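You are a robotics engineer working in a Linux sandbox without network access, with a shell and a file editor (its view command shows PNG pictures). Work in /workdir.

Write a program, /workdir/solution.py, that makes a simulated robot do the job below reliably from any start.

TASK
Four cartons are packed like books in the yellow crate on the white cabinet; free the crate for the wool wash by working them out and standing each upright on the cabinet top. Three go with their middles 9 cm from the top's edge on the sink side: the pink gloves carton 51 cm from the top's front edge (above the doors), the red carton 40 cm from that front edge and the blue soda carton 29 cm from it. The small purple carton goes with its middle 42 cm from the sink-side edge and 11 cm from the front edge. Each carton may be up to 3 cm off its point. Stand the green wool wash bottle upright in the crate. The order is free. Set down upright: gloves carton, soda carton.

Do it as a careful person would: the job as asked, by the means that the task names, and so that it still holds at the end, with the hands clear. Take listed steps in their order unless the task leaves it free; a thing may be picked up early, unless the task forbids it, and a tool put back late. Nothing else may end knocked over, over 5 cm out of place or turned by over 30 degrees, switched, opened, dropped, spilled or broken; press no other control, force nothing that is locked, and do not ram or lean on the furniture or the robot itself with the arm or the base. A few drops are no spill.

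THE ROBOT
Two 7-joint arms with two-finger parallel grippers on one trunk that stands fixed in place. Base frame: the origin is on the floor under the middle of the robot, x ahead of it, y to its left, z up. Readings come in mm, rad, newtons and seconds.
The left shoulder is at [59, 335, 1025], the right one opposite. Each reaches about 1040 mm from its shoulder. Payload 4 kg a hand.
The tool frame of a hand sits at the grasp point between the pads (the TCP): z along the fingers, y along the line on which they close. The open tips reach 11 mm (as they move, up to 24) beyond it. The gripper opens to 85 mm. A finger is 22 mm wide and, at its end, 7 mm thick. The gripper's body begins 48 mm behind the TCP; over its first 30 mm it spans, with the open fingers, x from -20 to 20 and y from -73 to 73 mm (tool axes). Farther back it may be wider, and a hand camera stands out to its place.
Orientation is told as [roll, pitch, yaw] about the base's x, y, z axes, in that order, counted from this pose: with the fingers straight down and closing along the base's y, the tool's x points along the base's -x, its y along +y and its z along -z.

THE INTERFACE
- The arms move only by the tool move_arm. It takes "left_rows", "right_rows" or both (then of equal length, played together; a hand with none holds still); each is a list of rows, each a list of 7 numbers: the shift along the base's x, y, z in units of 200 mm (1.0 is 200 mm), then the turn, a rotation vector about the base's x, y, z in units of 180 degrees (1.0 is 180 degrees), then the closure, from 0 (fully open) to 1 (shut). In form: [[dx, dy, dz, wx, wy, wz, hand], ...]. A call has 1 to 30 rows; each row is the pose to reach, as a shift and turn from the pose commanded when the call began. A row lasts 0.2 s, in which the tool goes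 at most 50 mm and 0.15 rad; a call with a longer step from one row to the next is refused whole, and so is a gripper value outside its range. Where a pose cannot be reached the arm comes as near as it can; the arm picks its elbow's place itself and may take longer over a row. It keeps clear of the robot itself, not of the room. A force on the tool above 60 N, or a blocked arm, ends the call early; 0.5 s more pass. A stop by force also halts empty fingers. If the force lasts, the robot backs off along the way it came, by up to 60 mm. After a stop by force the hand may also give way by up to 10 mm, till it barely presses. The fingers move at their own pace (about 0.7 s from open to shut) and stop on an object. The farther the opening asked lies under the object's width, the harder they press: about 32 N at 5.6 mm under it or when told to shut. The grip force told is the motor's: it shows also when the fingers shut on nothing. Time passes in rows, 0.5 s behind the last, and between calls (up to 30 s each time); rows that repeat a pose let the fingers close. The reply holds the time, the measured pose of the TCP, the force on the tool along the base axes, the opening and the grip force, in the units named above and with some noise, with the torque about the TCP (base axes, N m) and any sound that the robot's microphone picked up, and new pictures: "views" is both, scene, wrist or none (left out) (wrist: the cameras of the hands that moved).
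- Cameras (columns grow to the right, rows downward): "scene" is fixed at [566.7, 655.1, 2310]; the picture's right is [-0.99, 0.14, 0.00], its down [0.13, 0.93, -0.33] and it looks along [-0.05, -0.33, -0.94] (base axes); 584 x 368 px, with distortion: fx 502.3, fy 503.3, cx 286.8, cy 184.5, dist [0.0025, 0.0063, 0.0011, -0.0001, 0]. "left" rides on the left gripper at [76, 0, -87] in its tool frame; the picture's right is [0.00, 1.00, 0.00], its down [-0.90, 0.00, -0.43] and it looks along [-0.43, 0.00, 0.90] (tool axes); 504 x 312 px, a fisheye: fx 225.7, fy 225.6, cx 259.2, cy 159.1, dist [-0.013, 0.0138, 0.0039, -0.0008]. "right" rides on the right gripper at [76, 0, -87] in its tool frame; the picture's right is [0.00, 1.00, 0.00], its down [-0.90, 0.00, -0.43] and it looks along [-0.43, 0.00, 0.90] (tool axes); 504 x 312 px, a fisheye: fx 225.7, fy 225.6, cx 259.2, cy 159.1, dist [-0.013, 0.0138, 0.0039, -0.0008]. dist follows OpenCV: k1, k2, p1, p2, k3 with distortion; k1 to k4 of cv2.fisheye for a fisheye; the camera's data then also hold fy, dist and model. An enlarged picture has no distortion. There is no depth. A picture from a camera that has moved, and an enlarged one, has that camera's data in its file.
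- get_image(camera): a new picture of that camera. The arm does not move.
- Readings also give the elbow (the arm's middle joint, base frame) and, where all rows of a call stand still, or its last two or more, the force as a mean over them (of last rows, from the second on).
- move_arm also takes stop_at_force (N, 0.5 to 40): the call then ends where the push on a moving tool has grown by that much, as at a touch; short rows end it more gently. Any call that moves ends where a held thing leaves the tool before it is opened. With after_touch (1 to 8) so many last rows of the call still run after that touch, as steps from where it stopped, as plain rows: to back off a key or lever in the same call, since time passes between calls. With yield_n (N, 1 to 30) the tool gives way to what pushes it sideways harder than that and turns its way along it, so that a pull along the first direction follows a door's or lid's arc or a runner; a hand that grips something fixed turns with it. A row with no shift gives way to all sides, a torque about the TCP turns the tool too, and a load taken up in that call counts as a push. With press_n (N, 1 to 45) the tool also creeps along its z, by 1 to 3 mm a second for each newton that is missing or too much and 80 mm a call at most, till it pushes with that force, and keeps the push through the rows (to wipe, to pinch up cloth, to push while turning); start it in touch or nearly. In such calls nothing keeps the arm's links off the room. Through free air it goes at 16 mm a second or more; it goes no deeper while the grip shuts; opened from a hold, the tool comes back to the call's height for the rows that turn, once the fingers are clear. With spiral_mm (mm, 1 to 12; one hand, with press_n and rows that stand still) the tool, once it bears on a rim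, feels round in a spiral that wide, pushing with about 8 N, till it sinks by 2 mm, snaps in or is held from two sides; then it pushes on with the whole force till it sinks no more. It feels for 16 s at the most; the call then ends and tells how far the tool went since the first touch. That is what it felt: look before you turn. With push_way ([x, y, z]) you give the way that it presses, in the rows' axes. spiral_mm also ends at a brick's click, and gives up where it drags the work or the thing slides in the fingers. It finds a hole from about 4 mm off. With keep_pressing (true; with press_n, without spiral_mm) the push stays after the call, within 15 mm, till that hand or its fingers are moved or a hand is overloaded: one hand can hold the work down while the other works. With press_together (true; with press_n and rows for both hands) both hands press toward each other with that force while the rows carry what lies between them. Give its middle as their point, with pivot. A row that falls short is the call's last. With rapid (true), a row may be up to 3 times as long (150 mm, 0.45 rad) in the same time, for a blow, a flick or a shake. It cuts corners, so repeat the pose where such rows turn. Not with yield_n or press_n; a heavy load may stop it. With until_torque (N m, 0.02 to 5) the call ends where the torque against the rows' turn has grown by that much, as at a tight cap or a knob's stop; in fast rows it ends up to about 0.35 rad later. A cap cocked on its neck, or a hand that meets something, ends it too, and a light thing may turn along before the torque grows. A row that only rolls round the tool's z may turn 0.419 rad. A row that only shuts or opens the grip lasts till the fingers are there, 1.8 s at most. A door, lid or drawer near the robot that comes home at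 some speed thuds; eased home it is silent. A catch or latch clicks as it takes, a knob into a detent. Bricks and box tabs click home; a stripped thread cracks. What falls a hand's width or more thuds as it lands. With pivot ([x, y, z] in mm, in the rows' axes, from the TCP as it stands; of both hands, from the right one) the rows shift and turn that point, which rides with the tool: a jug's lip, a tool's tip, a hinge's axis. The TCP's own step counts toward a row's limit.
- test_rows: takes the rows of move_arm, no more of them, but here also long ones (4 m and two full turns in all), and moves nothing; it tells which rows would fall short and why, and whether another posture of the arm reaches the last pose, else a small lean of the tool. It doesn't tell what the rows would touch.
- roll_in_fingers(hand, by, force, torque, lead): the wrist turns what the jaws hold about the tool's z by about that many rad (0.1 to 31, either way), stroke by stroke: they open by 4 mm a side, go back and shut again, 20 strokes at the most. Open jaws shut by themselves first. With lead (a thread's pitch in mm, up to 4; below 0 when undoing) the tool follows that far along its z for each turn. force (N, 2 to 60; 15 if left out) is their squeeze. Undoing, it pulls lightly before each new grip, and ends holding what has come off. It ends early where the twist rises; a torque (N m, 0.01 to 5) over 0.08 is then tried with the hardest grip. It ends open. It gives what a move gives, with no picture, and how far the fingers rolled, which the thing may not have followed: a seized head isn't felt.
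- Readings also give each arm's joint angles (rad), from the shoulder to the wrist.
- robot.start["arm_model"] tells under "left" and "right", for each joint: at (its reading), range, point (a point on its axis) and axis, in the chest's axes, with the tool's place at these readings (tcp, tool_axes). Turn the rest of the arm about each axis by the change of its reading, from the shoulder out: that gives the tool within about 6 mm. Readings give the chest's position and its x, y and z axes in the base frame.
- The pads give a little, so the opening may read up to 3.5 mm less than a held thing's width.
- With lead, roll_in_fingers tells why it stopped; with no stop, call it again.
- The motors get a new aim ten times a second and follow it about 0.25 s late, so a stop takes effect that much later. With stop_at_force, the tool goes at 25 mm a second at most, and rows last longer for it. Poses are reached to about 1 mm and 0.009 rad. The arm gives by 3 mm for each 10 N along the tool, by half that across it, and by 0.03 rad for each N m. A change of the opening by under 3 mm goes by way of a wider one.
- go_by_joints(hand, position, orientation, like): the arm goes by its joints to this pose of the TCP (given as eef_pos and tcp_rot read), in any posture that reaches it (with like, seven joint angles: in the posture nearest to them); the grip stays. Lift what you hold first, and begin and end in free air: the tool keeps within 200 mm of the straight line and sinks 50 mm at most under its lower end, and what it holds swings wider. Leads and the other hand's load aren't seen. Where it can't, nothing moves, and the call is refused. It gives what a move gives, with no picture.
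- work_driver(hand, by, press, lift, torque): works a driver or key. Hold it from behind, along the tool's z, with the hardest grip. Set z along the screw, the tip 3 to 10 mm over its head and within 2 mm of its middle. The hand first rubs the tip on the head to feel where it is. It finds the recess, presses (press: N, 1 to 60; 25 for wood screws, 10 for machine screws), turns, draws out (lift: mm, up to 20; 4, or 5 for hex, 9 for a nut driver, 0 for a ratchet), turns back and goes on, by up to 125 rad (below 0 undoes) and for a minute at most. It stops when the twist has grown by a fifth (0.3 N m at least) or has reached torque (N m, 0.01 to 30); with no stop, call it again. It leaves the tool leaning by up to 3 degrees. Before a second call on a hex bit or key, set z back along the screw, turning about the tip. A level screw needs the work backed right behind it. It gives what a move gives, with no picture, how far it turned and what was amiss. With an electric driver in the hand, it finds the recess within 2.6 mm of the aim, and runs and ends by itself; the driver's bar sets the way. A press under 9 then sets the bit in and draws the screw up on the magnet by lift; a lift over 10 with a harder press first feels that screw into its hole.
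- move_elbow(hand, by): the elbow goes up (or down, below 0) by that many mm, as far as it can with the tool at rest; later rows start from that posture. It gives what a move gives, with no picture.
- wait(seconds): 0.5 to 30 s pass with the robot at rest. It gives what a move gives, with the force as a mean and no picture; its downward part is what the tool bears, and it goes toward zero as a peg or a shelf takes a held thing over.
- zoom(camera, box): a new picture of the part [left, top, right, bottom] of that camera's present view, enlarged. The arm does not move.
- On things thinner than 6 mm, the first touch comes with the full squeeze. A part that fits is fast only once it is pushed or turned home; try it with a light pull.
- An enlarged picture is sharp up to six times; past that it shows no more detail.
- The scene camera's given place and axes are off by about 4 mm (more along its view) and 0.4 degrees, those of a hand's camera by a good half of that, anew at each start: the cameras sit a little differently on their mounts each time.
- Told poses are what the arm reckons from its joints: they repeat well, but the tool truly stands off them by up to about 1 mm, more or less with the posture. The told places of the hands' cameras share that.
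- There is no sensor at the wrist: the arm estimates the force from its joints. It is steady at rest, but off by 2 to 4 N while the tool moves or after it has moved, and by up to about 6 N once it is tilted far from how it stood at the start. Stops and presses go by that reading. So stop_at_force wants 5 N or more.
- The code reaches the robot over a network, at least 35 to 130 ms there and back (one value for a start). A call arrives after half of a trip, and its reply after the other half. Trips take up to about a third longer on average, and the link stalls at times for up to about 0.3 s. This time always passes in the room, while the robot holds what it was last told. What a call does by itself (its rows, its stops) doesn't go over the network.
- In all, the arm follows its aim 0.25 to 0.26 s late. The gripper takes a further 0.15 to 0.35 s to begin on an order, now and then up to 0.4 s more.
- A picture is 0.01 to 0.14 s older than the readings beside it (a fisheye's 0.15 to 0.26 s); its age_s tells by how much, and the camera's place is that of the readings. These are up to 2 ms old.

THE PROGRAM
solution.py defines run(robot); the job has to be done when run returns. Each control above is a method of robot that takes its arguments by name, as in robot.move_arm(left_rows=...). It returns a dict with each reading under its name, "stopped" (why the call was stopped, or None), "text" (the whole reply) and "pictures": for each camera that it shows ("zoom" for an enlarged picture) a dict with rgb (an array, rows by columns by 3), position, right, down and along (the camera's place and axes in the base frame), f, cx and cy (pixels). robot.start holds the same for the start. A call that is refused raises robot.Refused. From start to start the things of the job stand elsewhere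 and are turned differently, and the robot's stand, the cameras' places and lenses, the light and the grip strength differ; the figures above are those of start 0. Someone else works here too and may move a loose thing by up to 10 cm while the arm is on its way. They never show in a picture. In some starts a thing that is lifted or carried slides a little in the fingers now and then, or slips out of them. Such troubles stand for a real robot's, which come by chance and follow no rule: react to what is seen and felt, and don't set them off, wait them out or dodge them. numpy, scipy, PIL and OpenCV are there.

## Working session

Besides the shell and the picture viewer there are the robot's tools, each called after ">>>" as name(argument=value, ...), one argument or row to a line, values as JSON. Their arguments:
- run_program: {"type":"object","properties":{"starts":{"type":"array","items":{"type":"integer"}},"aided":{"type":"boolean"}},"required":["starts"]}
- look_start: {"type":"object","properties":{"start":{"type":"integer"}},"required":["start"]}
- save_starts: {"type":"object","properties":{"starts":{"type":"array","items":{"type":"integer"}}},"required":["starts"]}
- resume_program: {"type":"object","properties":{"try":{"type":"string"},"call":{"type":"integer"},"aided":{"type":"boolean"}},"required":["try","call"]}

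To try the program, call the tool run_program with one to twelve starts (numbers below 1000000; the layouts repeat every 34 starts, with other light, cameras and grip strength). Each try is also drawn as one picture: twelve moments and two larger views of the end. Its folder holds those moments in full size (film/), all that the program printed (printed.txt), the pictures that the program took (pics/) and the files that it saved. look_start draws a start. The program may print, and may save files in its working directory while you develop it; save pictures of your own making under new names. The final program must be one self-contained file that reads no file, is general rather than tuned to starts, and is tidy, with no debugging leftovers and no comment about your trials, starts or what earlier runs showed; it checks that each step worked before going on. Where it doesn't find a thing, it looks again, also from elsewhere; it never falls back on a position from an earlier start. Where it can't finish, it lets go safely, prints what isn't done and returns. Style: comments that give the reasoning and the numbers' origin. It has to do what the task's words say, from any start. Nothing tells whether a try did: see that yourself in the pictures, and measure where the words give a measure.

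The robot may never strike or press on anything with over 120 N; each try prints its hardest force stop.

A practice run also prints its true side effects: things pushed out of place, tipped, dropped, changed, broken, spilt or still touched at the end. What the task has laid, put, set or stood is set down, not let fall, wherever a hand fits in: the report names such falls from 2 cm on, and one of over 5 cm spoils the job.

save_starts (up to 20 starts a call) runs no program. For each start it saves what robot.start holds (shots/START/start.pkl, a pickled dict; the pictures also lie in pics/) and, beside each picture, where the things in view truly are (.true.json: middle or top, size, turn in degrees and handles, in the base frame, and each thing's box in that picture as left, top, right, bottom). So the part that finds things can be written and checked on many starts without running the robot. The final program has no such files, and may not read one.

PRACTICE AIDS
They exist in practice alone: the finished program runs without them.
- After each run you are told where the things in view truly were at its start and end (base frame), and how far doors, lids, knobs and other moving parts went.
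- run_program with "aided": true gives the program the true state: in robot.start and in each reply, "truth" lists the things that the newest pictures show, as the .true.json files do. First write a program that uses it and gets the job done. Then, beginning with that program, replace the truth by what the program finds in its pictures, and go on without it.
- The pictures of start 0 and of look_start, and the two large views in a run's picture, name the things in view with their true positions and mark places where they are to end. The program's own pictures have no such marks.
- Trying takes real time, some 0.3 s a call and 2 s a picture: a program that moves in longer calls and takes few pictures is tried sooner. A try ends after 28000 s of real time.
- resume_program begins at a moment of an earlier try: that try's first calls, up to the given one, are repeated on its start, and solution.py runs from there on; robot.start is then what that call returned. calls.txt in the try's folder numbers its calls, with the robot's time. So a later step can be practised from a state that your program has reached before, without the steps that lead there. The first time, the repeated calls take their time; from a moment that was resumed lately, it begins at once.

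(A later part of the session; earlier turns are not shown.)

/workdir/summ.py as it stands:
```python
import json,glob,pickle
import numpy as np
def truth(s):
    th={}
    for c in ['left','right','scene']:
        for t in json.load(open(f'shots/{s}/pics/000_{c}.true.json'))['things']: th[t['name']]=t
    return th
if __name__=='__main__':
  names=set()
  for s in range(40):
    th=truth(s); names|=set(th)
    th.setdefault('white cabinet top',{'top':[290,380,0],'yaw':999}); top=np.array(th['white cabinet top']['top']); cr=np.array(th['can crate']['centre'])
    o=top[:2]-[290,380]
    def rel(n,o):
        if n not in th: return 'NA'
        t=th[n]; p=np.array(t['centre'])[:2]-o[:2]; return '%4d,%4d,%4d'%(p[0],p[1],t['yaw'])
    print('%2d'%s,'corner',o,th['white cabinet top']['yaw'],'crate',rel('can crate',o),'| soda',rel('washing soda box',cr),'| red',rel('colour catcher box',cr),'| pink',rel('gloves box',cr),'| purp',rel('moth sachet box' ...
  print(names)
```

View /workdir/v/w.png

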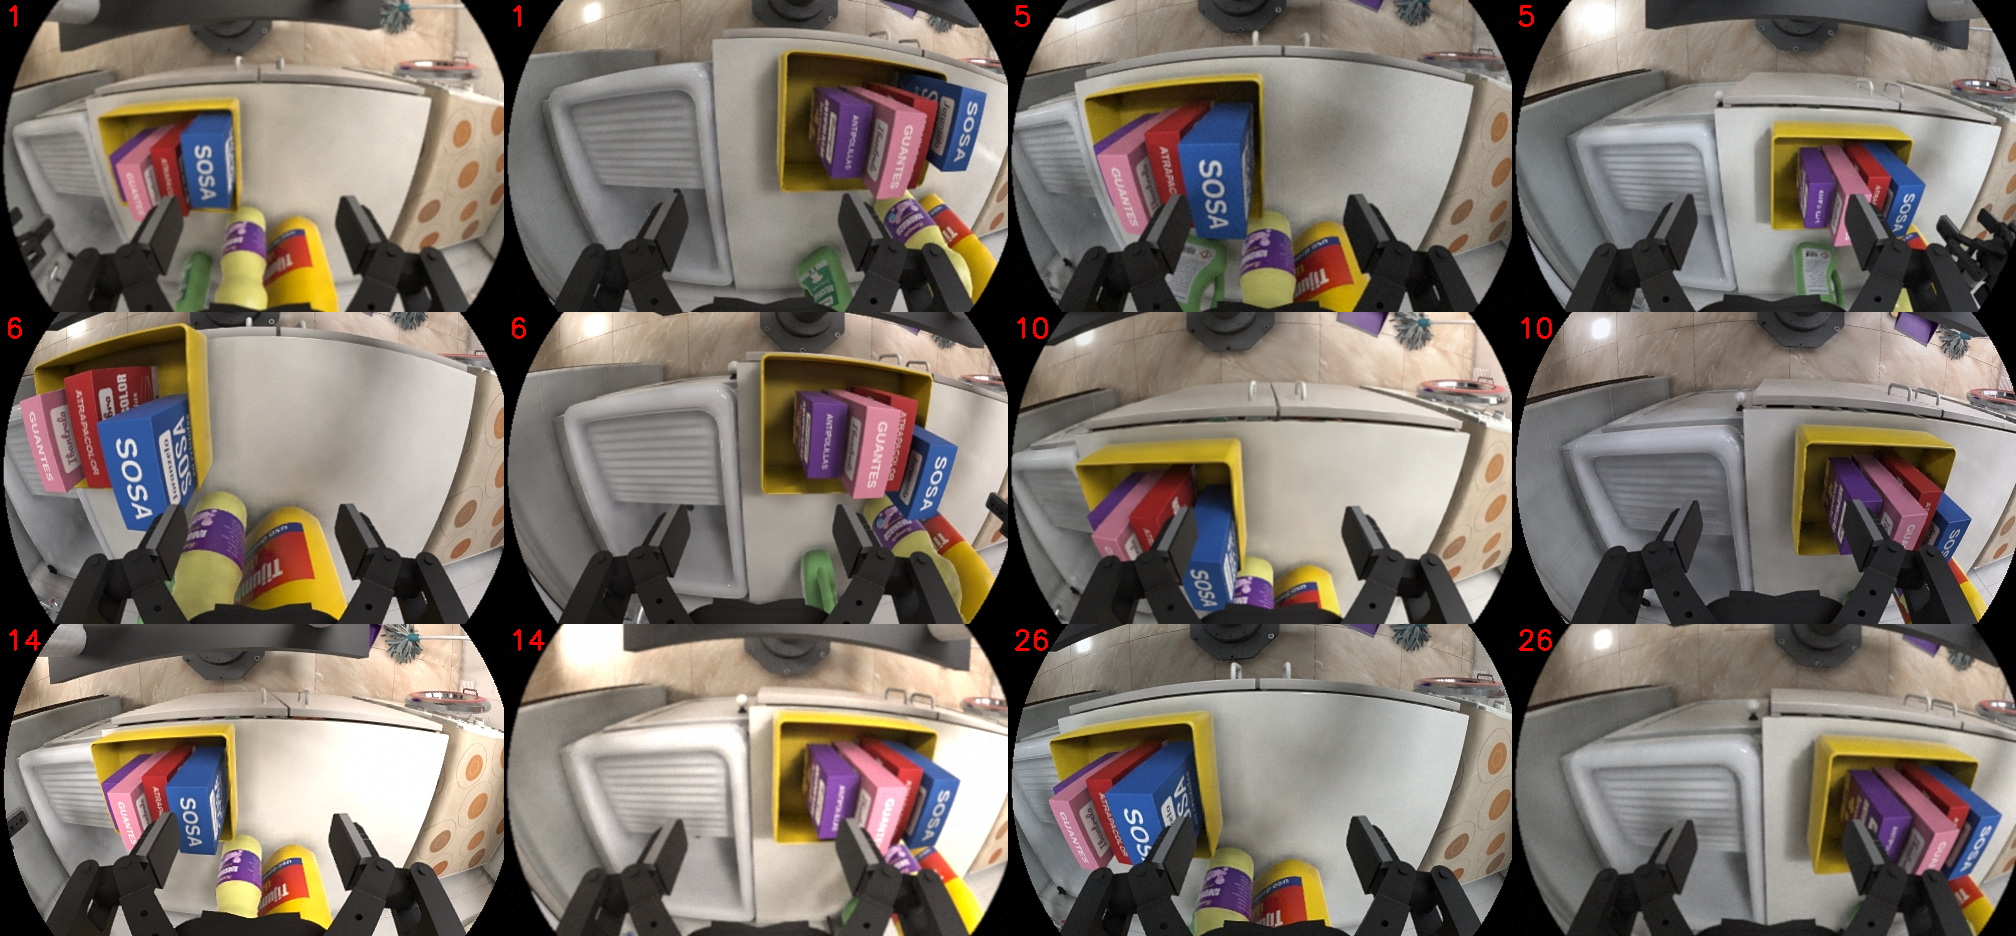

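```bash
cd /workdir; mkdir -p exp
cat > exp/base.py <<'E'
import numpy as np, time, pickle, json
from scipy.spatial.transform import Rotation as Rot
R0=np.diag([-1.,1.,-1.])
def tool_R(az,tilt,flip=True):
    az,tilt=np.radians([az,tilt])
    R=Rot.from_euler('z',az).as_matrix()@Rot.from_euler('y',-tilt).as_matrix()@R0
    return R@np.diag([-1.,-1.,1.]) if flip else R
class Bot:
    def __init__(s,robot):
        s.r=robot; s.last=dict(robot.start); s.hand={'left':0.,'right':0.}; s.n=0; s.log=[]
    def upd(s,rep,tag=''):
        s.last.update(rep); s.rep=rep
        s.log.append((tag,{k:v for k,v in rep.items()}))
        return rep
    def pose(s,h):
        return np.array(s.last[h+'_eef_pos']),Rot.from_euler('xyz',s.last[h+'_tcp_rot']).as_matrix()@R0
    def go(s,h,p=None,R=None,gap=None,step=35,astep=0.12,rv=None,hold=0,tag='',**kw):
        p0,Rc=s.pose(h)
        p=p0 if p is None else np.array(p,float)
        if rv is None: rv=np.zeros(3) if R is None else Rot.from_matrix(R@Rc.T).as_rotvec()
        if gap is not None: s.hand[h]=float(np.clip(1-gap/85,0,1))
        n=int(max(1,np.ceil(np.linalg.norm(p-p0)/step),np.ceil(np.linalg.norm(rv)/astep)))
        assert n+hold<=30,n
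        rows=[[*((p-p0)*k/n/200),*(rv*k/n/np.pi),s.hand[h]] for k in range(1,n+1)]
        rows+=[rows[-1]]*hold
        rows=[[float(x) for x in r] for r in rows]
        t=time.time()
        rep=s.upd(s.r.move_arm(**{h+'_rows':rows},**kw),tag)
        q,Rq=s.pose(h)
        print(tag,h,'t%.1f'%rep['clock'],'real%.1f'%(time.time()-t),'p',q,'err',(q-p).round(1),'aerr %.3f'%np.linalg.norm(Rot.from_matrix(Rq@(Rot.from_rotvec(rv).as_matrix()@Rc).T).as_rotvec()),'F',rep[h+'_wrist_force'],'T',rep[h+'_torque'],'gap',rep[h+'_finger_gap'],rep[h+'_gripper_force'],'q',rep[h+'_joint angles'],'el',rep[h+'_elbow'],rep['stopped'])
        return rep
    def save(s): pickle.dump(s.log,open('log.pkl','wb'))
E
cat > exp/e1.py <<'E'
def run(robot):
    b=Bot(robot)
    print([k for k in robot.start], robot.start['truth'].keys() if isinstance(robot.start['truth'],dict) else type(robot.start['truth']))
    print([a for a in dir(robot) if not a.startswith('_')])
    import os; print(os.getcwd(), os.listdir('.'))
    b.go('left',[380,330,1250],tag='up')
    b.go('right',[380,-250,1250],tag='up')
    for h in ['left','right']:
        q7=b.last[h+'_joint angles'][6]
        b.go(h,rv=np.array([0,0,0.3]),tag='dq')
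        sgn=1 if b.last[h+'_joint angles'][6]<q7 else -1
        b.go(h,rv=np.array([0,0,sgn*np.pi-0.3]),astep=0.3,tag='flip')
    r=b.go('left',[400,330,1250],tool_R(-20,30),tag='v',views='both')
    print(r['text'])
    r=b.go('right',[420,-100,1250],tool_R(0,30),tag='v',views='both')
    t=time.time(); r=b.upd(robot.zoom(camera='right',box=[150,50,350,250]),'zoom'); print(time.time()-t,r['text'],{k:(v if k!='rgb' else v.shape) for k,v in r['pictures']['zoom'].items()})
    t=time.time(); r=b.upd(robot.zoom(camera='right',box=[60,0,444,312]),'zoom'); print(time.time()-t,r['text'],{k:(v if k!='rgb' else v.shape) for k,v in r['pictures']['zoom'].items()})
    t=time.time(); r=robot.test_rows(right_rows=[[1,0,0,0,0,0,0],[2,0,0,0,0,0,0],[3,0,0,0,0,0,0]]); print(time.time()-t,r)
    b.go('right',[500,-250,1250],tool_R(20,80),tag='v',views='both')
    b.go('right',[600,-300,1150],tool_R(40,80),tag='v',views='wrist')
    b.go('right',[740,-200,1130],tool_R(45,75),tag='v',views='both')
    b.upd(robot.zoom(camera='right',box=[150,0,350,200]),'zoom')
    b.go('right',[680,-80,1160],tool_R(5,80),tag='v',views='both')
    b.upd(robot.zoom(camera='right',box=[150,0,350,200]),'zoom')
    b.go('right',[500,-200,1350],tool_R(10,110),tag='v',views='both')
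    b.go('left',[450,330,1350],tool_R(-25,110),tag='v',views='both')
    b.go('left',[380,300,1250],tool_R(-90,80),tag='v',views='both')
    b.go('right',[430,-50,1250],tool_R(0,50),tag='v')
    for g in [85,60,40,0]:
        b.go('right',gap=g,hold=5,tag='gap')
        b.upd(robot.zoom(camera='left',box=[152,0,352,160]),'zoom')
        b.upd(robot.get_image(camera='right'),'img')
    b.save()
E
cat exp/base.py exp/e1.py > solution.py
```

```text
(no output)
```

>>> run_program(
  starts=[0],
  aided=true,
)

```text
start 0: the program ran to its end; ended at 49 s after 33 calls; force stops 0; side effects: none; picture: runs/003_start0/film.png
truly, at the start (base frame, mm): gloves box middle [440.0, -12.0, 964.0], turned 0.0 degrees; white cabinet top top [620.0, 150.0, 870.0], turned -90.0 degrees; colour catcher box middle [440.0, 32.0, 949.0], turned 0.0 degrees; washing soda box middle [440.0, 84.0, 959.0], turned 0.0 degrees; moth sachet box middle [440.0, -56.0, 944.0], turned 0.0 degrees; wool wash bottle middle [863.0, -64.0, 993.0], turned -12.0 degrees; ammonia bottle cap middle [632.0, 134.0, 1179.0], turned -49.0 degrees; ammonia bottle middle [632.0, 134.0, 1028.0], turned -49.0 degrees; can crate middle [440.0, -1.0, 915.0], turned -90.0 degrees; bleach jug cap middle [707.0, 233.0, 1227.0], turned -35.0 degrees; bleach jug middle [708.0, 232.0, 1053.0], turned -35.0 degrees
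truly, at the end (base frame, mm): gloves box middle [440.0, -12.0, 964.0], turned 0.0 degrees; colour catcher box middle [440.0, 32.0, 949.0], turned 0.0 degrees; washing soda box middle [440.0, 84.0, 959.0], turned 0.0 degrees; moth sachet box middle [440.0, -56.0, 944.0], turned 0.0 degrees; wool wash bottle middle [863.0, -64.0, 993.0], turned -12.0 degrees; ammonia bottle cap middle [632.0, 134.0, 1179.0], turned -49.0 degrees; bleach jug cap middle [707.0, 233.0, 1227.0], turned -35.0 degrees; can crate middle [440.0, -1.0, 915.0], turned -90.0 degrees; ammonia bottle middle [632.0, 134.0, 1028.0], turned -49.0 degrees; bleach jug middle [708.0, 232.0, 1053.0], turned -35.0 degrees
truly, parts that move: gas cock turns from 90 (shut) to 0 (open) degrees: -0 at the start, -0 to -0 on the way, -0 at the end; hot tap turns from 0 (shut) to 120 (open) degrees: 0 at the start, 0 to 0 on the way, 0 at the end; cold tap turns from 0 (shut) to 120 (open) degrees: 0 at the start, 0 to 0 on the way, 0 at the end; washer wall switch turns from -7 (shut) to 7 (open) degrees: 7 at the start, 7 to 7 on the way, 7 at the end
T [0.04, -0.09, -0.01] gap 85.1 0.0 q [0.443, -0.379, 0.387, 2.299, 0.988, -0.29, -0.777] el [-76.2, -401.0, 1417.0] None
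v right t22.9 real4.8 p [ 599.5 -300.5 1149.2] err [-0.5 -0.5 -0.8] aerr 0.005 F [-1.7, 1.7, -1.8] T [0.05, -0.19, -0.17] gap 85.1 0.2 q [0.195, 0.4, 0.918, 2.075, 1.342, -1.525, -0.86] el [227.0, -305.1, 1410.0] None
v right t24.7 real4.2 p [ 741.2 -200.  1131. ] err [1.2 0.  1. ] aerr 0.005 F [0.1, 0.9, 0.5] T [0.03, 0.13, 0.12] gap 85.1 0.1 q [0.33, 0.637, 0.81, 1.644, 1.223, -1.312, -1.122] el [303.1, -254.9, 1360.0] None
v right t26.9 real4.2 p [ 679.1  -81.  1159.8] err [-0.9 -1.  -0.2] aerr 0.009 F [1.4, 2.7, 0.1] T [0.09, 0.05, -0.28] gap 85.1 0.0 q [1.485, 0.689, 1.377, 1.946, 0.164, -0.349, -0.833] el [94.0, -58.9, 1345.9] None
v right t29.5 real5.0 p [ 499.8 -199.8 1349.3] err [-0.2  0.2 -0.7] aerr 0.007 F [-0.6, 2.5, -2.4] T [0.33, -0.12, -0.22] gap 85.1 0.0 q [2.112, 0.557, 2.286, 2.44, 0.262, -1.0, -0.688] el [-43.3, -127.9, 1379.1] None
v left t32.8 real6.9 p [ 450.2  330.  1349.8] err [ 0.2  0.  -0.2] aerr 0.004 F [0.2, 1.1, 1.9] T [0.06, 0.24, 0.25] gap 85.1 0.1 q [1.463, -1.187, 0.726, 2.426, -0.522, -0.572, 1.346] el [25.1, 717.0, 1185.9] None
v left t35.9 real7.2 p [ 379.5  300.  1250.2] err [-0.5  0.   0.2] aerr 0.002 F [-0.1, 0.3, -0.4] T [-0.02, 0.0, 0.23] gap 85.1 0.1 q [1.628, -1.101, 1.23, 1.677, -0.265, 1.314, 1.258] el [91.0, 701.0, 1220.1] None
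v right t38.7 real4.0 p [ 429.7  -50.3 1250. ] err [-0.3 -0.3  0. ] aerr 0.005 F [0.4, 2.2, -1.2] T [-0.16, -0.12, -0.23] gap 85.1 0.1 q [2.573, 0.347, 1.958, 1.6, 0.253, 0.984, -0.778] el [-58.0, -238.0, 1418.0] None
gap right t40.5 real2.5 p [ 429.7  -50.2 1250.5] err [0.  0.1 0.5] aerr 0.004 F [0.8, 2.7, -0.6] T [-0.23, 0.05, -0.27] gap 85.1 0.0 q [2.578, 0.347, 1.963, 1.602, 0.251, 0.983, -0.777] el [-58.1, -238.9, 1417.9] None
gap right t43.1 real2.2 p [ 429.6  -50.2 1250.5] err [-0.1  0.   0. ] aerr 0.000 F [0.8, 2.2, -0.9] T [-0.18, 0.0, -0.15] gap 60.5 0.1 q [2.578, 0.347, 1.963, 1.602, 0.251, 0.983, -0.777] el [-58.1, -238.9, 1417.9] None
gap right t45.6 real2.6 p [ 429.6  -50.2 1250.5] err [0. 0. 0.] aerr 0.000 F [0.7, 1.9, -0.2] T [-0.21, 0.14, -0.19] gap 40.3 0.0 q [2.578, 0.347, 1.963, 1.602, 0.251, 0.983, -0.777] el [-58.1, -238.9, 1417.9] None
gap right t48.3 real4.1 p [ 429.6  -50.2 1250.5] err [0. 0. 0.] aerr 0.000 F [0.5, 2.3, -0.2] T [-0.21, 0.08, -0.27] gap 0.0 23.4 q [2.578, 0.347, 1.963, 1.6, 0.251, 0.983, -0.777] el [-58.1, -238.9, 1417.9] None
```

```bash
cd /workdir; ls runs runs/003_start0 runs/003_start0/*/; cut -c1-330 runs/003_start0/printed.txt | head -60
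```

```text
runs:
003_start0

runs/003_start0:
calls.txt
film
film.png
log.pkl
pics
printed.txt
solution.py

runs/003_start0/film/:
00_0s.png
01_8s.png
02_14s.png
03_18s.png
04_21s.png
05_25s.png
06_27s.png
07_29s.png
08_33s.png
09_43s.png
10_48s.png
11_49s.png

runs/003_start0/pics/:
000_left.json
000_left.png
000_right.json
000_right.png
000_scene.json
000_scene.png
009_left.json
009_left.png
009_scene.json
009_scene.png
010_right.json
010_right.png
010_scene.json
010_scene.png
011_zoom.json
011_zoom.png
012_zoom.json
012_zoom.png
014_right.json
014_right.png
014_scene.json
014_scene.png
015_right.json
015_right.png
016_right.json
016_right.png
016_scene.json
016_scene.png
017_zoom.json
017_zoom.png
018_right.json
018_right.png
018_scene.json
018_scene.png
019_zoom.json
019_zoom.png
020_right.json
020_right.png
020_scene.json
020_scene.png
021_left.json
021_left.png
021_scene.json
021_scene.png
022_left.json
022_left.png
022_scene.json
022_scene.png
025_zoom.json
025_zoom.png
026_right.json
026_right.png
029_zoom.json
029_zoom.png
030_right.json
030_right.png
032_zoom.json
032_zoom.png
033_right.json
033_right.png
036_zoom.json
036_zoom.png
037_right.json
037_right.png
['stopped', 'text', 'clock', 'left_eef_pos', 'left_tcp_rot', 'left_wrist_force', 'left_torque', 'left_finger_gap', 'left_gripper_force', 'left_joint angles', 'left_elbow', 'right_eef_pos', 'right_tcp_rot', 'right_wrist_force', 'right_torque', 'right_finger_gap', 'right_gripper_force', 'right_joint angles', 'right_elbow', 'chest 
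['Refused', 'start']
/workdir/runs/003_start0 ['.link', 'solution.py', 'printed.txt', 'pics']
up left t1.9 real3.4 p [ 379.5  329.9 1250.3] err [-0.5 -0.1  0.3] aerr 0.002 F [-1.1, -1.0, -1.3] T [0.12, -0.17, -0.02] gap 85.1 0.1 q [-0.613, 0.105, -0.716, 1.115, 0.073, 1.946, 3.067] el [88.0, 358.0, 1444.0] None
up right t3.2 real2.1 p [ 380.1 -250.4 1249.8] err [ 0.1 -0.4 -0.2] aerr 0.002 F [-0.7, 2.3, -1.1] T [-0.25, -0.21, -0.09] gap 85.1 0.0 q [0.419, 0.084, 0.211, 1.112, -0.021, 1.946, 2.925] el [96.0, -320.0, 1444.0] None
dq left t4.4 real1.4 p [ 379.9  330.1 1249.8] err [ 0.3  0.5 -0.2] aerr 0.003 F [-1.7, -0.8, -2.6] T [0.15, -0.25, 0.02] gap 85.1 0.1 q [-0.581, 0.103, -0.681, 1.115, 0.072, 1.948, 2.768] el [89.1, 357.2, 1443.9] None
flip left t7.9 real4.0 p [ 380.   330.4 1249.9] err [0.1 0.3 0.1] aerr 0.006 F [-1.6, -0.5, -1.7] T [0.11, -0.27, 0.04] gap 85.1 0.1 q [0.056, 0.066, 0.068, 1.131, -0.005, 1.948, 0.012] el [88.1, 334.1, 1445.1] None
dq right t10.2 real4.0 p [ 380.5 -250.  1249.6] err [ 0.7 -0.1  0. ] aerr 0.003 F [-0.6, 0.9, -2.1] T [-0.04, -0.11, -0.03] gap 85.1 0.1 q [-0.466, 0.162, -0.913, 1.084, 0.141, 1.953, 3.054] el [112.9, -365.2, 1441.0] None
flip right t14.3 real4.7 p [ 380.2 -249.8 1249.7] err [-0.3  0.2  0.1] aerr 0.002 F [-0.9, 0.9, -0.2] T [0.03, -0.36, -0.07] gap 85.1 0.0 q [0.572, 0.082, 0.386, 1.119, -0.033, 1.944, -0.202] el [93.9, -315.0, 1444.2] None
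v left t16.1 real4.6 p [ 400.5  329.9 1250.2] err [ 0.5 -0.1  0.2] aerr 0.006 F [-0.9, -0.6, -0.2] T [0.08, -0.12, 0.08] gap 85.1 0.0 q [0.031, -0.258, 0.192, 1.55, -0.206, 1.381, 0.503] el [-46.0, 339.0, 1432.0] None
clock: 16.1
left_eef_pos: [400.5, 329.9, 1250.2]
left_tcp_rot: [0.0, 0.529, 2.796]
left_wrist_force: [-0.9, -0.6, -0.2]
left_torque: [0.08, -0.12, 0.08]
left_finger_gap: 85.1
left_gripper_force: 0.0
left_joint angles: [0.031, -0.258, 0.192, 1.55, -0.206, 1.381, 0.503]
left_elbow: [-46.0, 339.0, 1432.0]
right_eef_pos: [380.1, -249.9, 1249.6]
right_tcp_rot: [-0.002, 0.002, 3.141]
right_wrist_force: [0.4, 0.4, -0.4]
right_torque: [-0.12, -0.16, 0.07]
right_finger_gap: 85.1
right_gripper_force: 0.0
right_joint angles: [0.571, 0.082, 0.384, 1.119, -0.035, 1.944, -0.201]
right_elbow: [93.9, -315.0, 1444.2]
left joints allow a turn about the tool's z of: [3.84, -3.84]
chest position: [-0.1, 0.1, 1024.7]
chest axes: [[1.0, 0.0, 0.0], [0.0, 1.0, 0.0], [0.0, 0.0, 1.0]]
v right t17.8 real3.8 p [ 420.  -100.3 1250. ] err [ 0.  -0.3  0. ] aerr 0.007 F [-0.5, 4.6, -0.6] T [-0.4, -0.24, -0.49] gap 85.1 0.1 q [0.894, 0.009, 0.058, 1.326, 0.382, 1.454, -0.817] el [66.9, -329.8, 1446.0] None
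1.3379101753234863 2.13 times; it has an f, cx and cy of its own {'position': array([ 441. , -100.5, 1364. ]), 'right': array([-0.0012, -1.    ,  0.0014]), 'down': array([-0.9972,  0.0011, -0.074 ]), 'along': array([ 0.074 , -0.0015, -0.9972]), 'f': 481.8, 'cx': 278.8, 'cy': 278.5, 'age_s': 0.216, 'rgb': (504, 504, 3)}
1.3589258193969727 0.75 times; it has an f, cx and cy of its own {'position': array([ 441.2, -100.5, 1364. ]), 'right': array([-5.e-04, -1.e+00,  8.e-04]), 'down': array([-9.973e-01,  5.000e-04, -7.400e-02]), 'along': array([ 7.410e-02, -9.000e-04, -9.972e-01]), 'f': 168.3, 'cx': 269.7, 'cy': 258.5, 'age_s': 0.191, 'rgb': (504, 
0.7526373863220215 {'stopped': None, 'text': 'right hand would fall short: row 2, 3 (row 2: joint 4 at its end (1 is at the shoulder); short by 110.0 mm and 0.0 rad; no clear posture reaches the last pose from here)', 'right hand would fall short': 'row 2, 3 (row 2: joint 4 at its end (1 is at the shoulder); short by 110.0 mm an
v right t20.9 real4.9 p [ 499.9 -249.1 1250.5] err [-0.1  0.9  0.5] aerr 0.006 F [-0.2, 0.8, -1.3] T [0.04, -0.09, -0.01] gap 85.1 0.0 q [0.443, -0.379, 0.387, 2.299, 0.988, -0.29, -0.777] el [-76.2, -401.0, 1417.0] None
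v right t22.9 real4.8 p [ 599.5 -300.5 1149.2] err [-0.5 -0.5 -0.8] aerr 0.005 F [-1.7, 1.7, -1.8] T [0.05, -0.19, -0.17] gap 85.1 0.2 q [0.195, 0.4, 0.918, 2.075, 1.342, -1.525, -0.86] el [227.0, -305.1, 1410.0] None
v right t24.7 real4.2 p [ 741.2 -200.  1131. ] err [1.2 0.  1. ] aerr 0.005 F [0.1, 0.9, 0.5] T [0.03, 0.13, 0.12] gap 85.1 0.1 q [0.33, 0.637, 0.81, 1.644, 1.223, -1.312, -1.122] el [303.1, -254.9, 1360.0] None
v right t26.9 real4.2 p [ 679.1  -81.  1159.8] err [-0.9 -1.  -0.2] aerr 0.009 F [1.4, 2.7, 0.1] T [0.09, 0.05, -0.28] gap 85.1 0.0 q [1.485, 0.689, 1.377, 1.946, 0.164, -0.349, -0.833] el [94.0, -58.9, 1345.9] None
v right t29.5 real5.0 p [ 499.8 -199.8 1349.3] err [-0.2  0.2 -0.7] aerr 0.007 F [-0.6, 2.5, -2.4] T [0.33, -0.12, -0.22] gap 85.1 0.0 q [2.112, 0.557, 2.286, 2.44, 0.262, -1.0, -0.688] el [-43.3, -127.9, 1379.1] None
v left t32.8 real6.9 p [ 450.2  330.  1349.8] err [ 0.2  0.  -0.2] aerr 0.004 F [0.2, 1.1, 1.9] T [0.06, 0.24, 0.25] gap 85.1 0.1 q [1.463, -1.187, 0.726, 2.426, -0.522, -0.572, 1.346] el [25.1, 717.0, 1185.9] None
v left t35.9 real7.2 p [ 379.5  300.  1250.2] err [-0.5  0.   0.2] aerr 0.002 F [-0.1, 0.3, -0.4] T [-0.02, 0.0, 0.23] gap 85.1 0.1 q [1.628, -1.101, 1.23, 1.677, -0.265, 1.314, 1.258] el [91.0, 701.0, 1220.1] None
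v right t38.7 real4.0 p [ 429.7  -50.3 1250. ] err [-0.3 -0.3  0. ] aerr 0.005 F [0.4, 2.2, -1.2] T [-0.16, -0.12, -0.23] gap 85.1 0.1 q [2.573, 0.347, 1.958, 1.6, 0.253, 0.984, -0.778] el [-58.0, -238.0, 1418.0] None
gap right t40.5 real2.5 p [ 429.7  -50.2 1250.5] err [0.  0.1 0.5] aerr 0.004 F [0.8, 2.7, -0.6] T [-0.23, 0.05, -0.27] gap 85.1 0.0 q [2.578, 0.347, 1.963, 1.602, 0.251, 0.983, -0.777] el [-58.1, -238.9, 1417.9] None
gap right t43.1 real2.2 p [ 429.6  -50.2 1250.5] err [-0.1  0.   0. ] aerr 0.000 F [0.8, 2.2, -0.9] T [-0.18, 0.0, -0.15] gap 60.5 0.1 q [2.578, 0.347, 1.963, 1.602, 0.251, 0.983, -0.777] el [-58.1, -238.9, 1417.9] None
gap right t45.6 real2.6 p [ 429.6  -50.2 1250.5] err [0. 0. 0.] aerr 0.000 F [0.7, 1.9, -0.2] T [-0.21, 0.14, -0.19] gap 40.3 0.0 q [2.578, 0.347, 1.963, 1.602, 0.251, 0.983, -0.777] el [-58.1, -238.9, 1417.9] None
gap right t48.3 real4.1 p [ 429.6  -50.2 1250.5] err [0. 0. 0.] aerr 0.000 F [0.5, 2.3, -0.2] T [-0.21, 0.08, -0.27] gap 0.0 23.4 q [2.578, 0.347, 1.963, 1.6, 0.251, 0.983, -0.777] el [-58.1, -238.9, 1417.9] None
```

View /workdir/runs/003_start0/film.png

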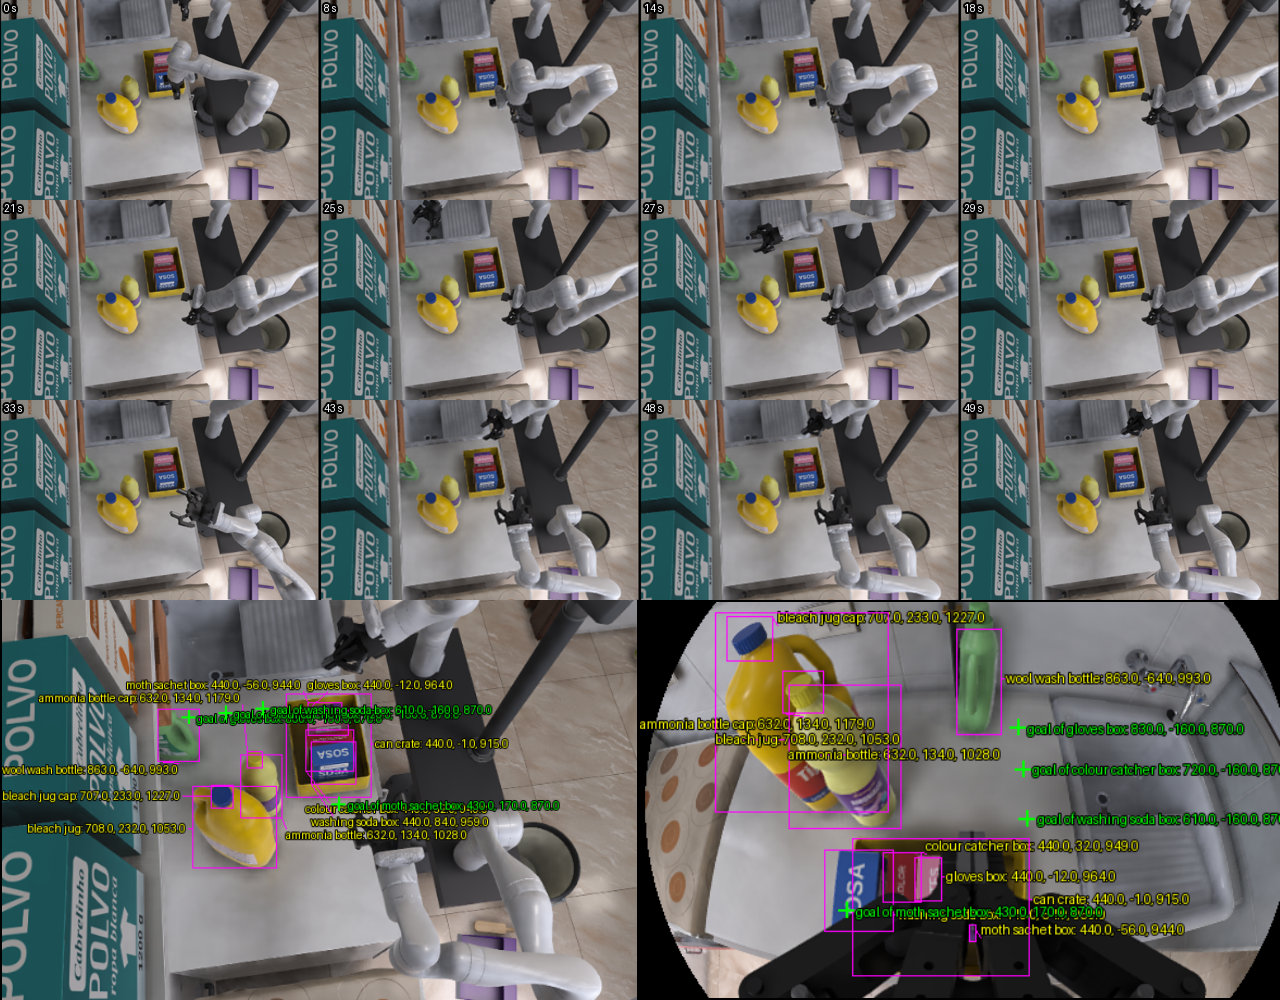

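```bash
cd /workdir; cat > mont.py <<'E'
import sys,cv2,numpy as np
def mont(ims,cols):
    h=max(i.shape[0] for i in ims); w=max(i.shape[1] for i in ims)
    rows=(len(ims)+cols-1)//cols
    M=np.zeros((rows*h,cols*w,3),np.uint8)
    for i,im in enumerate(ims): M[i//cols*h:i//cols*h+im.shape[0],i%cols*w:i%cols*w+im.shape[1]]=im
    return M
if __name__=='__main__':
    out,cols,d=sys.argv[1],int(sys.argv[2]),sys.argv[3]
    ims=[]
    for n in sys.argv[4:]:
        im=cv2.imread(f'{d}/{n}.png'); cv2.putText(im,n,(5,18),0,0.6,(0,0,255),2); ims.append(im)
    cv2.imwrite(out,mont(ims,cols))
E
python3 mont.py v/a.png 3 runs/003_start0/pics 009_left 010_right 014_right 015_right 016_right 018_right 020_right 021_left 022_left
python3 mont.py v/b.png 3 runs/003_start0/pics 011_zoom 017_zoom 019_zoom 025_zoom 032_zoom 036_zoom
```

```text
(no output)
```

View /workdir/v/a.png

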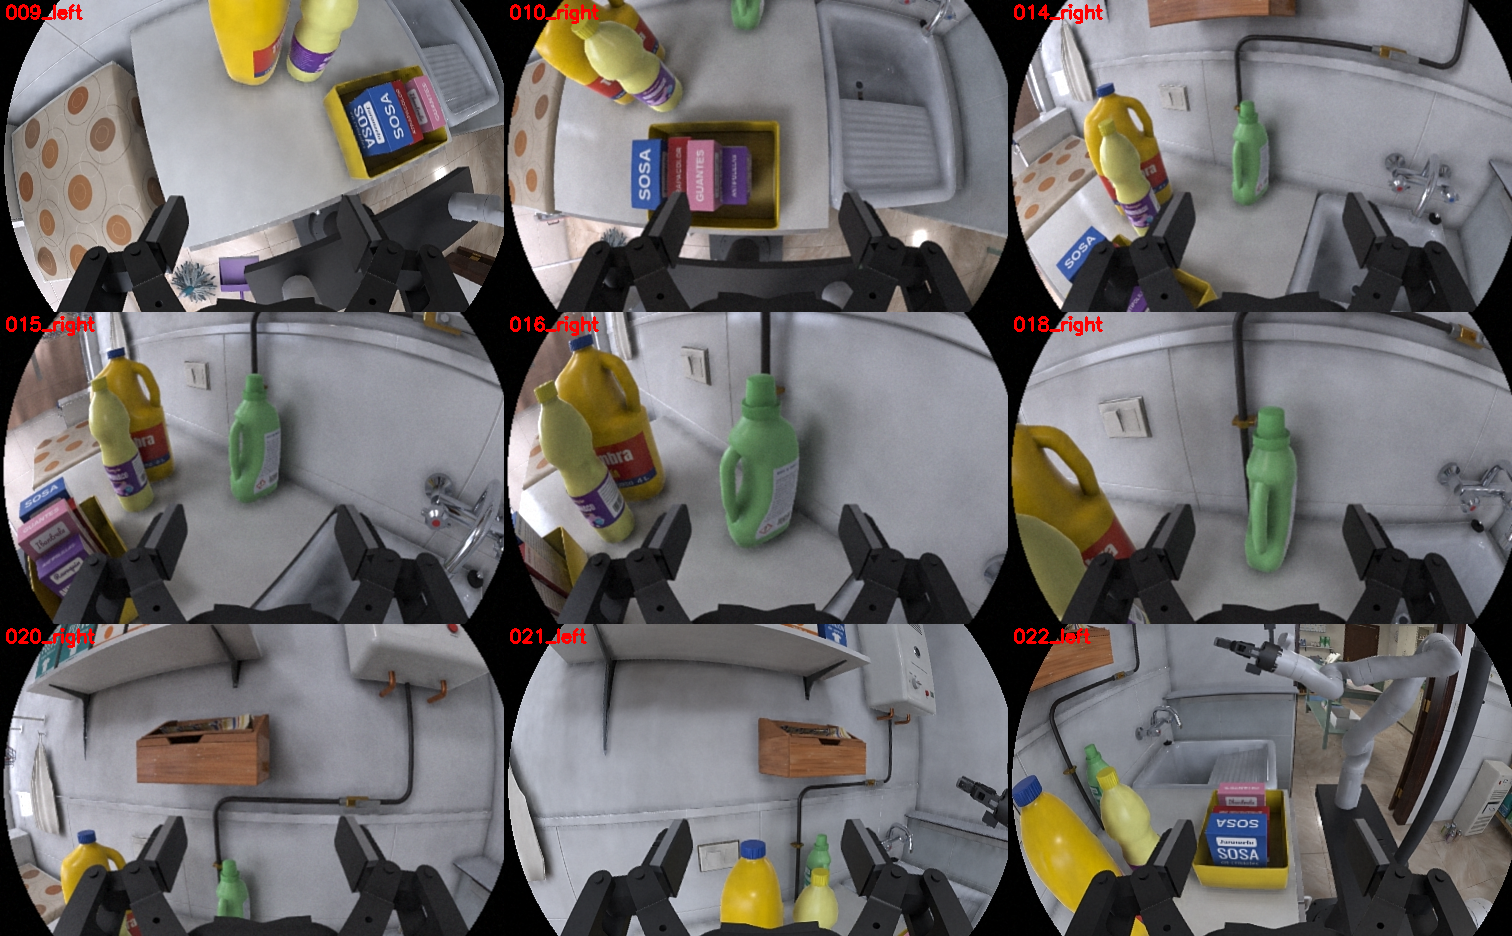

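View /workdir/v/b.png

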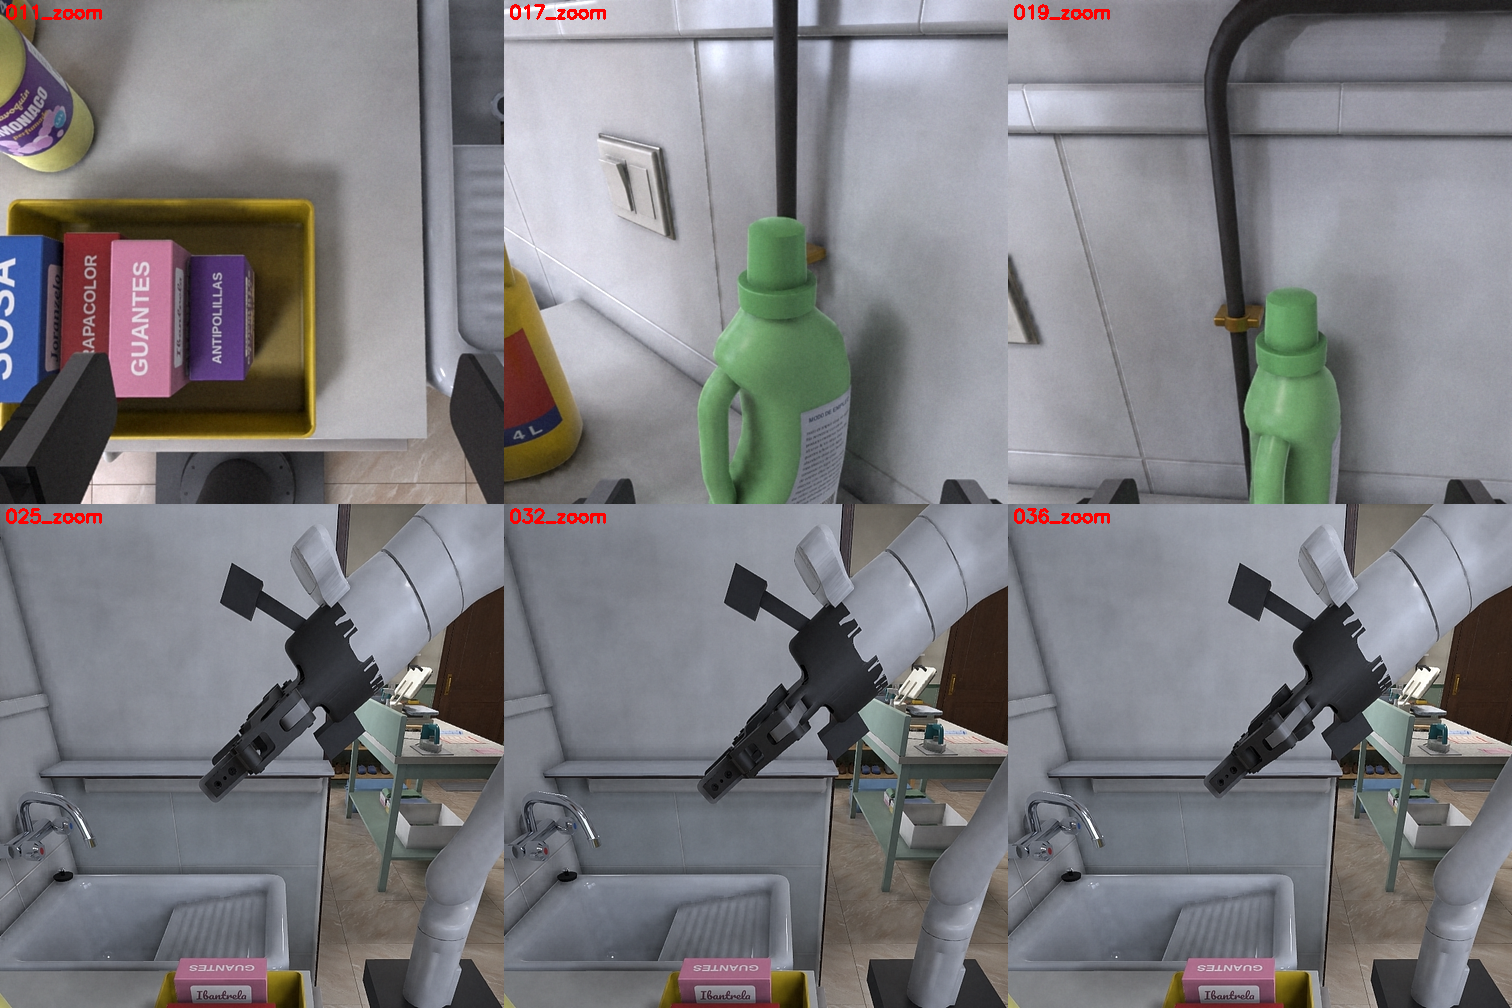

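```bash
cd /workdir; cat > geo.py <<'E'
import numpy as np, json, cv2
def load(d,n):
    p=json.load(open(f'{d}/{n}.json'))
    for k in ['position','right','down','along']: p[k]=np.array(p[k],float)
    p['rgb']=cv2.imread(f'{d}/{n}.png')[...,::-1].copy(); return p
def project(p,X):
    X=np.asarray(X,float)-p['position']; x,y,z=X@p['right'],X@p['down'],X@p['along']
    m=p.get('model'); fy=p.get('fy',p['f'])
    if m=='fisheye':
        r=np.hypot(x,y)+1e-9; th=np.arctan2(r,z); k=p['dist']; t2=th*th
        s=th*(1+t2*(k[0]+t2*(k[1]+t2*(k[2]+t2*k[3]))))/r; a,b=x*s,y*s
    else:
        a,b=x/z,y/z
        if m=='radial':
            k1,k2,p1,p2,k3=p['dist']; r2=a*a+b*b; g=1+r2*(k1+r2*(k2+r2*k3))
            a,b=a*g+2*p1*a*b+p2*(r2+2*a*a),b*g+p1*(r2+2*b*b)+2*p2*a*b
    return np.stack([p['cx']+p['f']*a,p['cy']+fy*b],-1)
def ray(p,uv):
    uv=np.asarray(uv,float); a=(uv[...,0]-p['cx'])/p['f']; b=(uv[...,1]-p['cy'])/p.get('fy',p['f'])
    if p.get('model')=='fisheye':
        rd=np.hypot(a,b)+1e-9; th=rd.copy(); k=p['dist']
        for _ in range(8):
            t2=th*th; th=rd/(1+t2*(k[0]+t2*(k[1]+t2*(k[2]+t2*k[3]))))
        v=np.stack([a/rd*np.sin(th),b/rd*np.sin(th),np.cos(th)],-1)
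    else: v=np.stack([a,b,np.ones_like(a)],-1)
    v=v@np.array([p['right'],p['down'],p['along']]); return v/np.linalg.norm(v,axis=-1,keepdims=True)
def onplane(p,uv,ax,val):
    d=ray(p,uv); t=(val-p['position'][ax])/d[...,ax]; return p['position']+d*np.asarray(t)[...,None]
def tri(obs):
    A=np.zeros((3,3)); b=np.zeros(3)
    for p,uv in obs:
        d=ray(p,uv); M=np.eye(3)-np.outer(d,d); A+=M; b+=M@p['position']
    return np.linalg.solve(A,b)
E
python3 - <<'E'
from geo import *
import sys; sys.path.insert(0,'exp')
from base import tool_R
d='runs/003_start0/pics'
R=tool_R(0,50); tcp=np.array([429.6,-50.2,1250.5])
ims=[]
for n in ['025_zoom','032_zoom']:
    p=load(d,n)
    xs,zs=np.meshgrid(np.arange(130,-100,-.25),np.arange(40,-260,-.25),indexing='ij')
    X=tcp+xs[...,None]*R[:,0]+zs[...,None]*R[:,2]+np.array([0,10,0])
    uv=project(p,X).astype(np.float32)
    im=cv2.remap(p['rgb'][...,::-1],uv[...,0],uv[...,1],cv2.INTER_CUBIC)
    im=(255*(im/255.)**0.6).astype(np.uint8)
    for z in range(40,-260,-20): c=int((40-z)*4); cv2.line(im,(c,0),(c,920),(0,255,0),1); cv2.putText(im,str(z),(c+2,14),0,.5,(0,0,255),1)
    for x in range(120,-100,-20): r=int((130-x)*4); cv2.line(im,(0,r),(1200,r),(0,255,0),1); cv2.putText(im,str(x),(2,r-2),0,.5,(0,0,255),1)
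    ims.append(im)
cv2.imwrite('v/a.png',ims[0])
# wall features
a=load(d,'020_right'); b=load(d,'021_left')
o=np.array([0,624]);ob=np.array([504,624])
for nm,u,v in [('box bl',(138,783),(789,777)),('box br',(258,783),(866,772)),('box tl',(137,738),(789,735)),('pipe bend',(219,803),(801,792)),('clip',(217,866),(797,845)),('cock',(352,801),(873,783)),('shelf',(27,692),(560,655))]:
    print(nm,tri([(a,np.array(u)-o),(b,np.array(v)-ob)]).round())
a=load(d,'017_zoom'); b=load(d,'019_zoom')
for nm,u,v in [('cap top',(776-504,228),(1292-1008,298)),('collar',(777-504,290),(1291-1008,345))]:
    print(nm,tri([(a,u),(b,v)]).round(1))
a=load(d,'014_right'); b=load(d,'015_right'); c=load(d,'022_left')
print('tap red',tri([(a,(1397-1008,186)),(b,(433,519-312))]).round(), tri([(a,(1397-1008,186)),(c,(1152-1008,728-624))]).round())
print('clip',tri([(load(d,'019_zoom'),(1237-1008,322)),(load(d,'021_left'),(797-504,845-624))]).round())
E
```

```text
box bl [ 779.  114. 1353.]
box br [ 776. -150. 1359.]
box tl [ 778.  115. 1448.]
pipe bend [ 928.  -22. 1291.]
clip [ 921.  -11. 1118.]
cock [ 894. -344. 1309.]
shelf [ 703.  573. 1609.]
cap top [ 867.8  -65.5 1149.8]
collar [ 869.2  -65.  1114.1]
tap red [ 864. -443. 1014.] [ 856. -437. 1034.]
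clip [ 930.  -16. 1112.]
```

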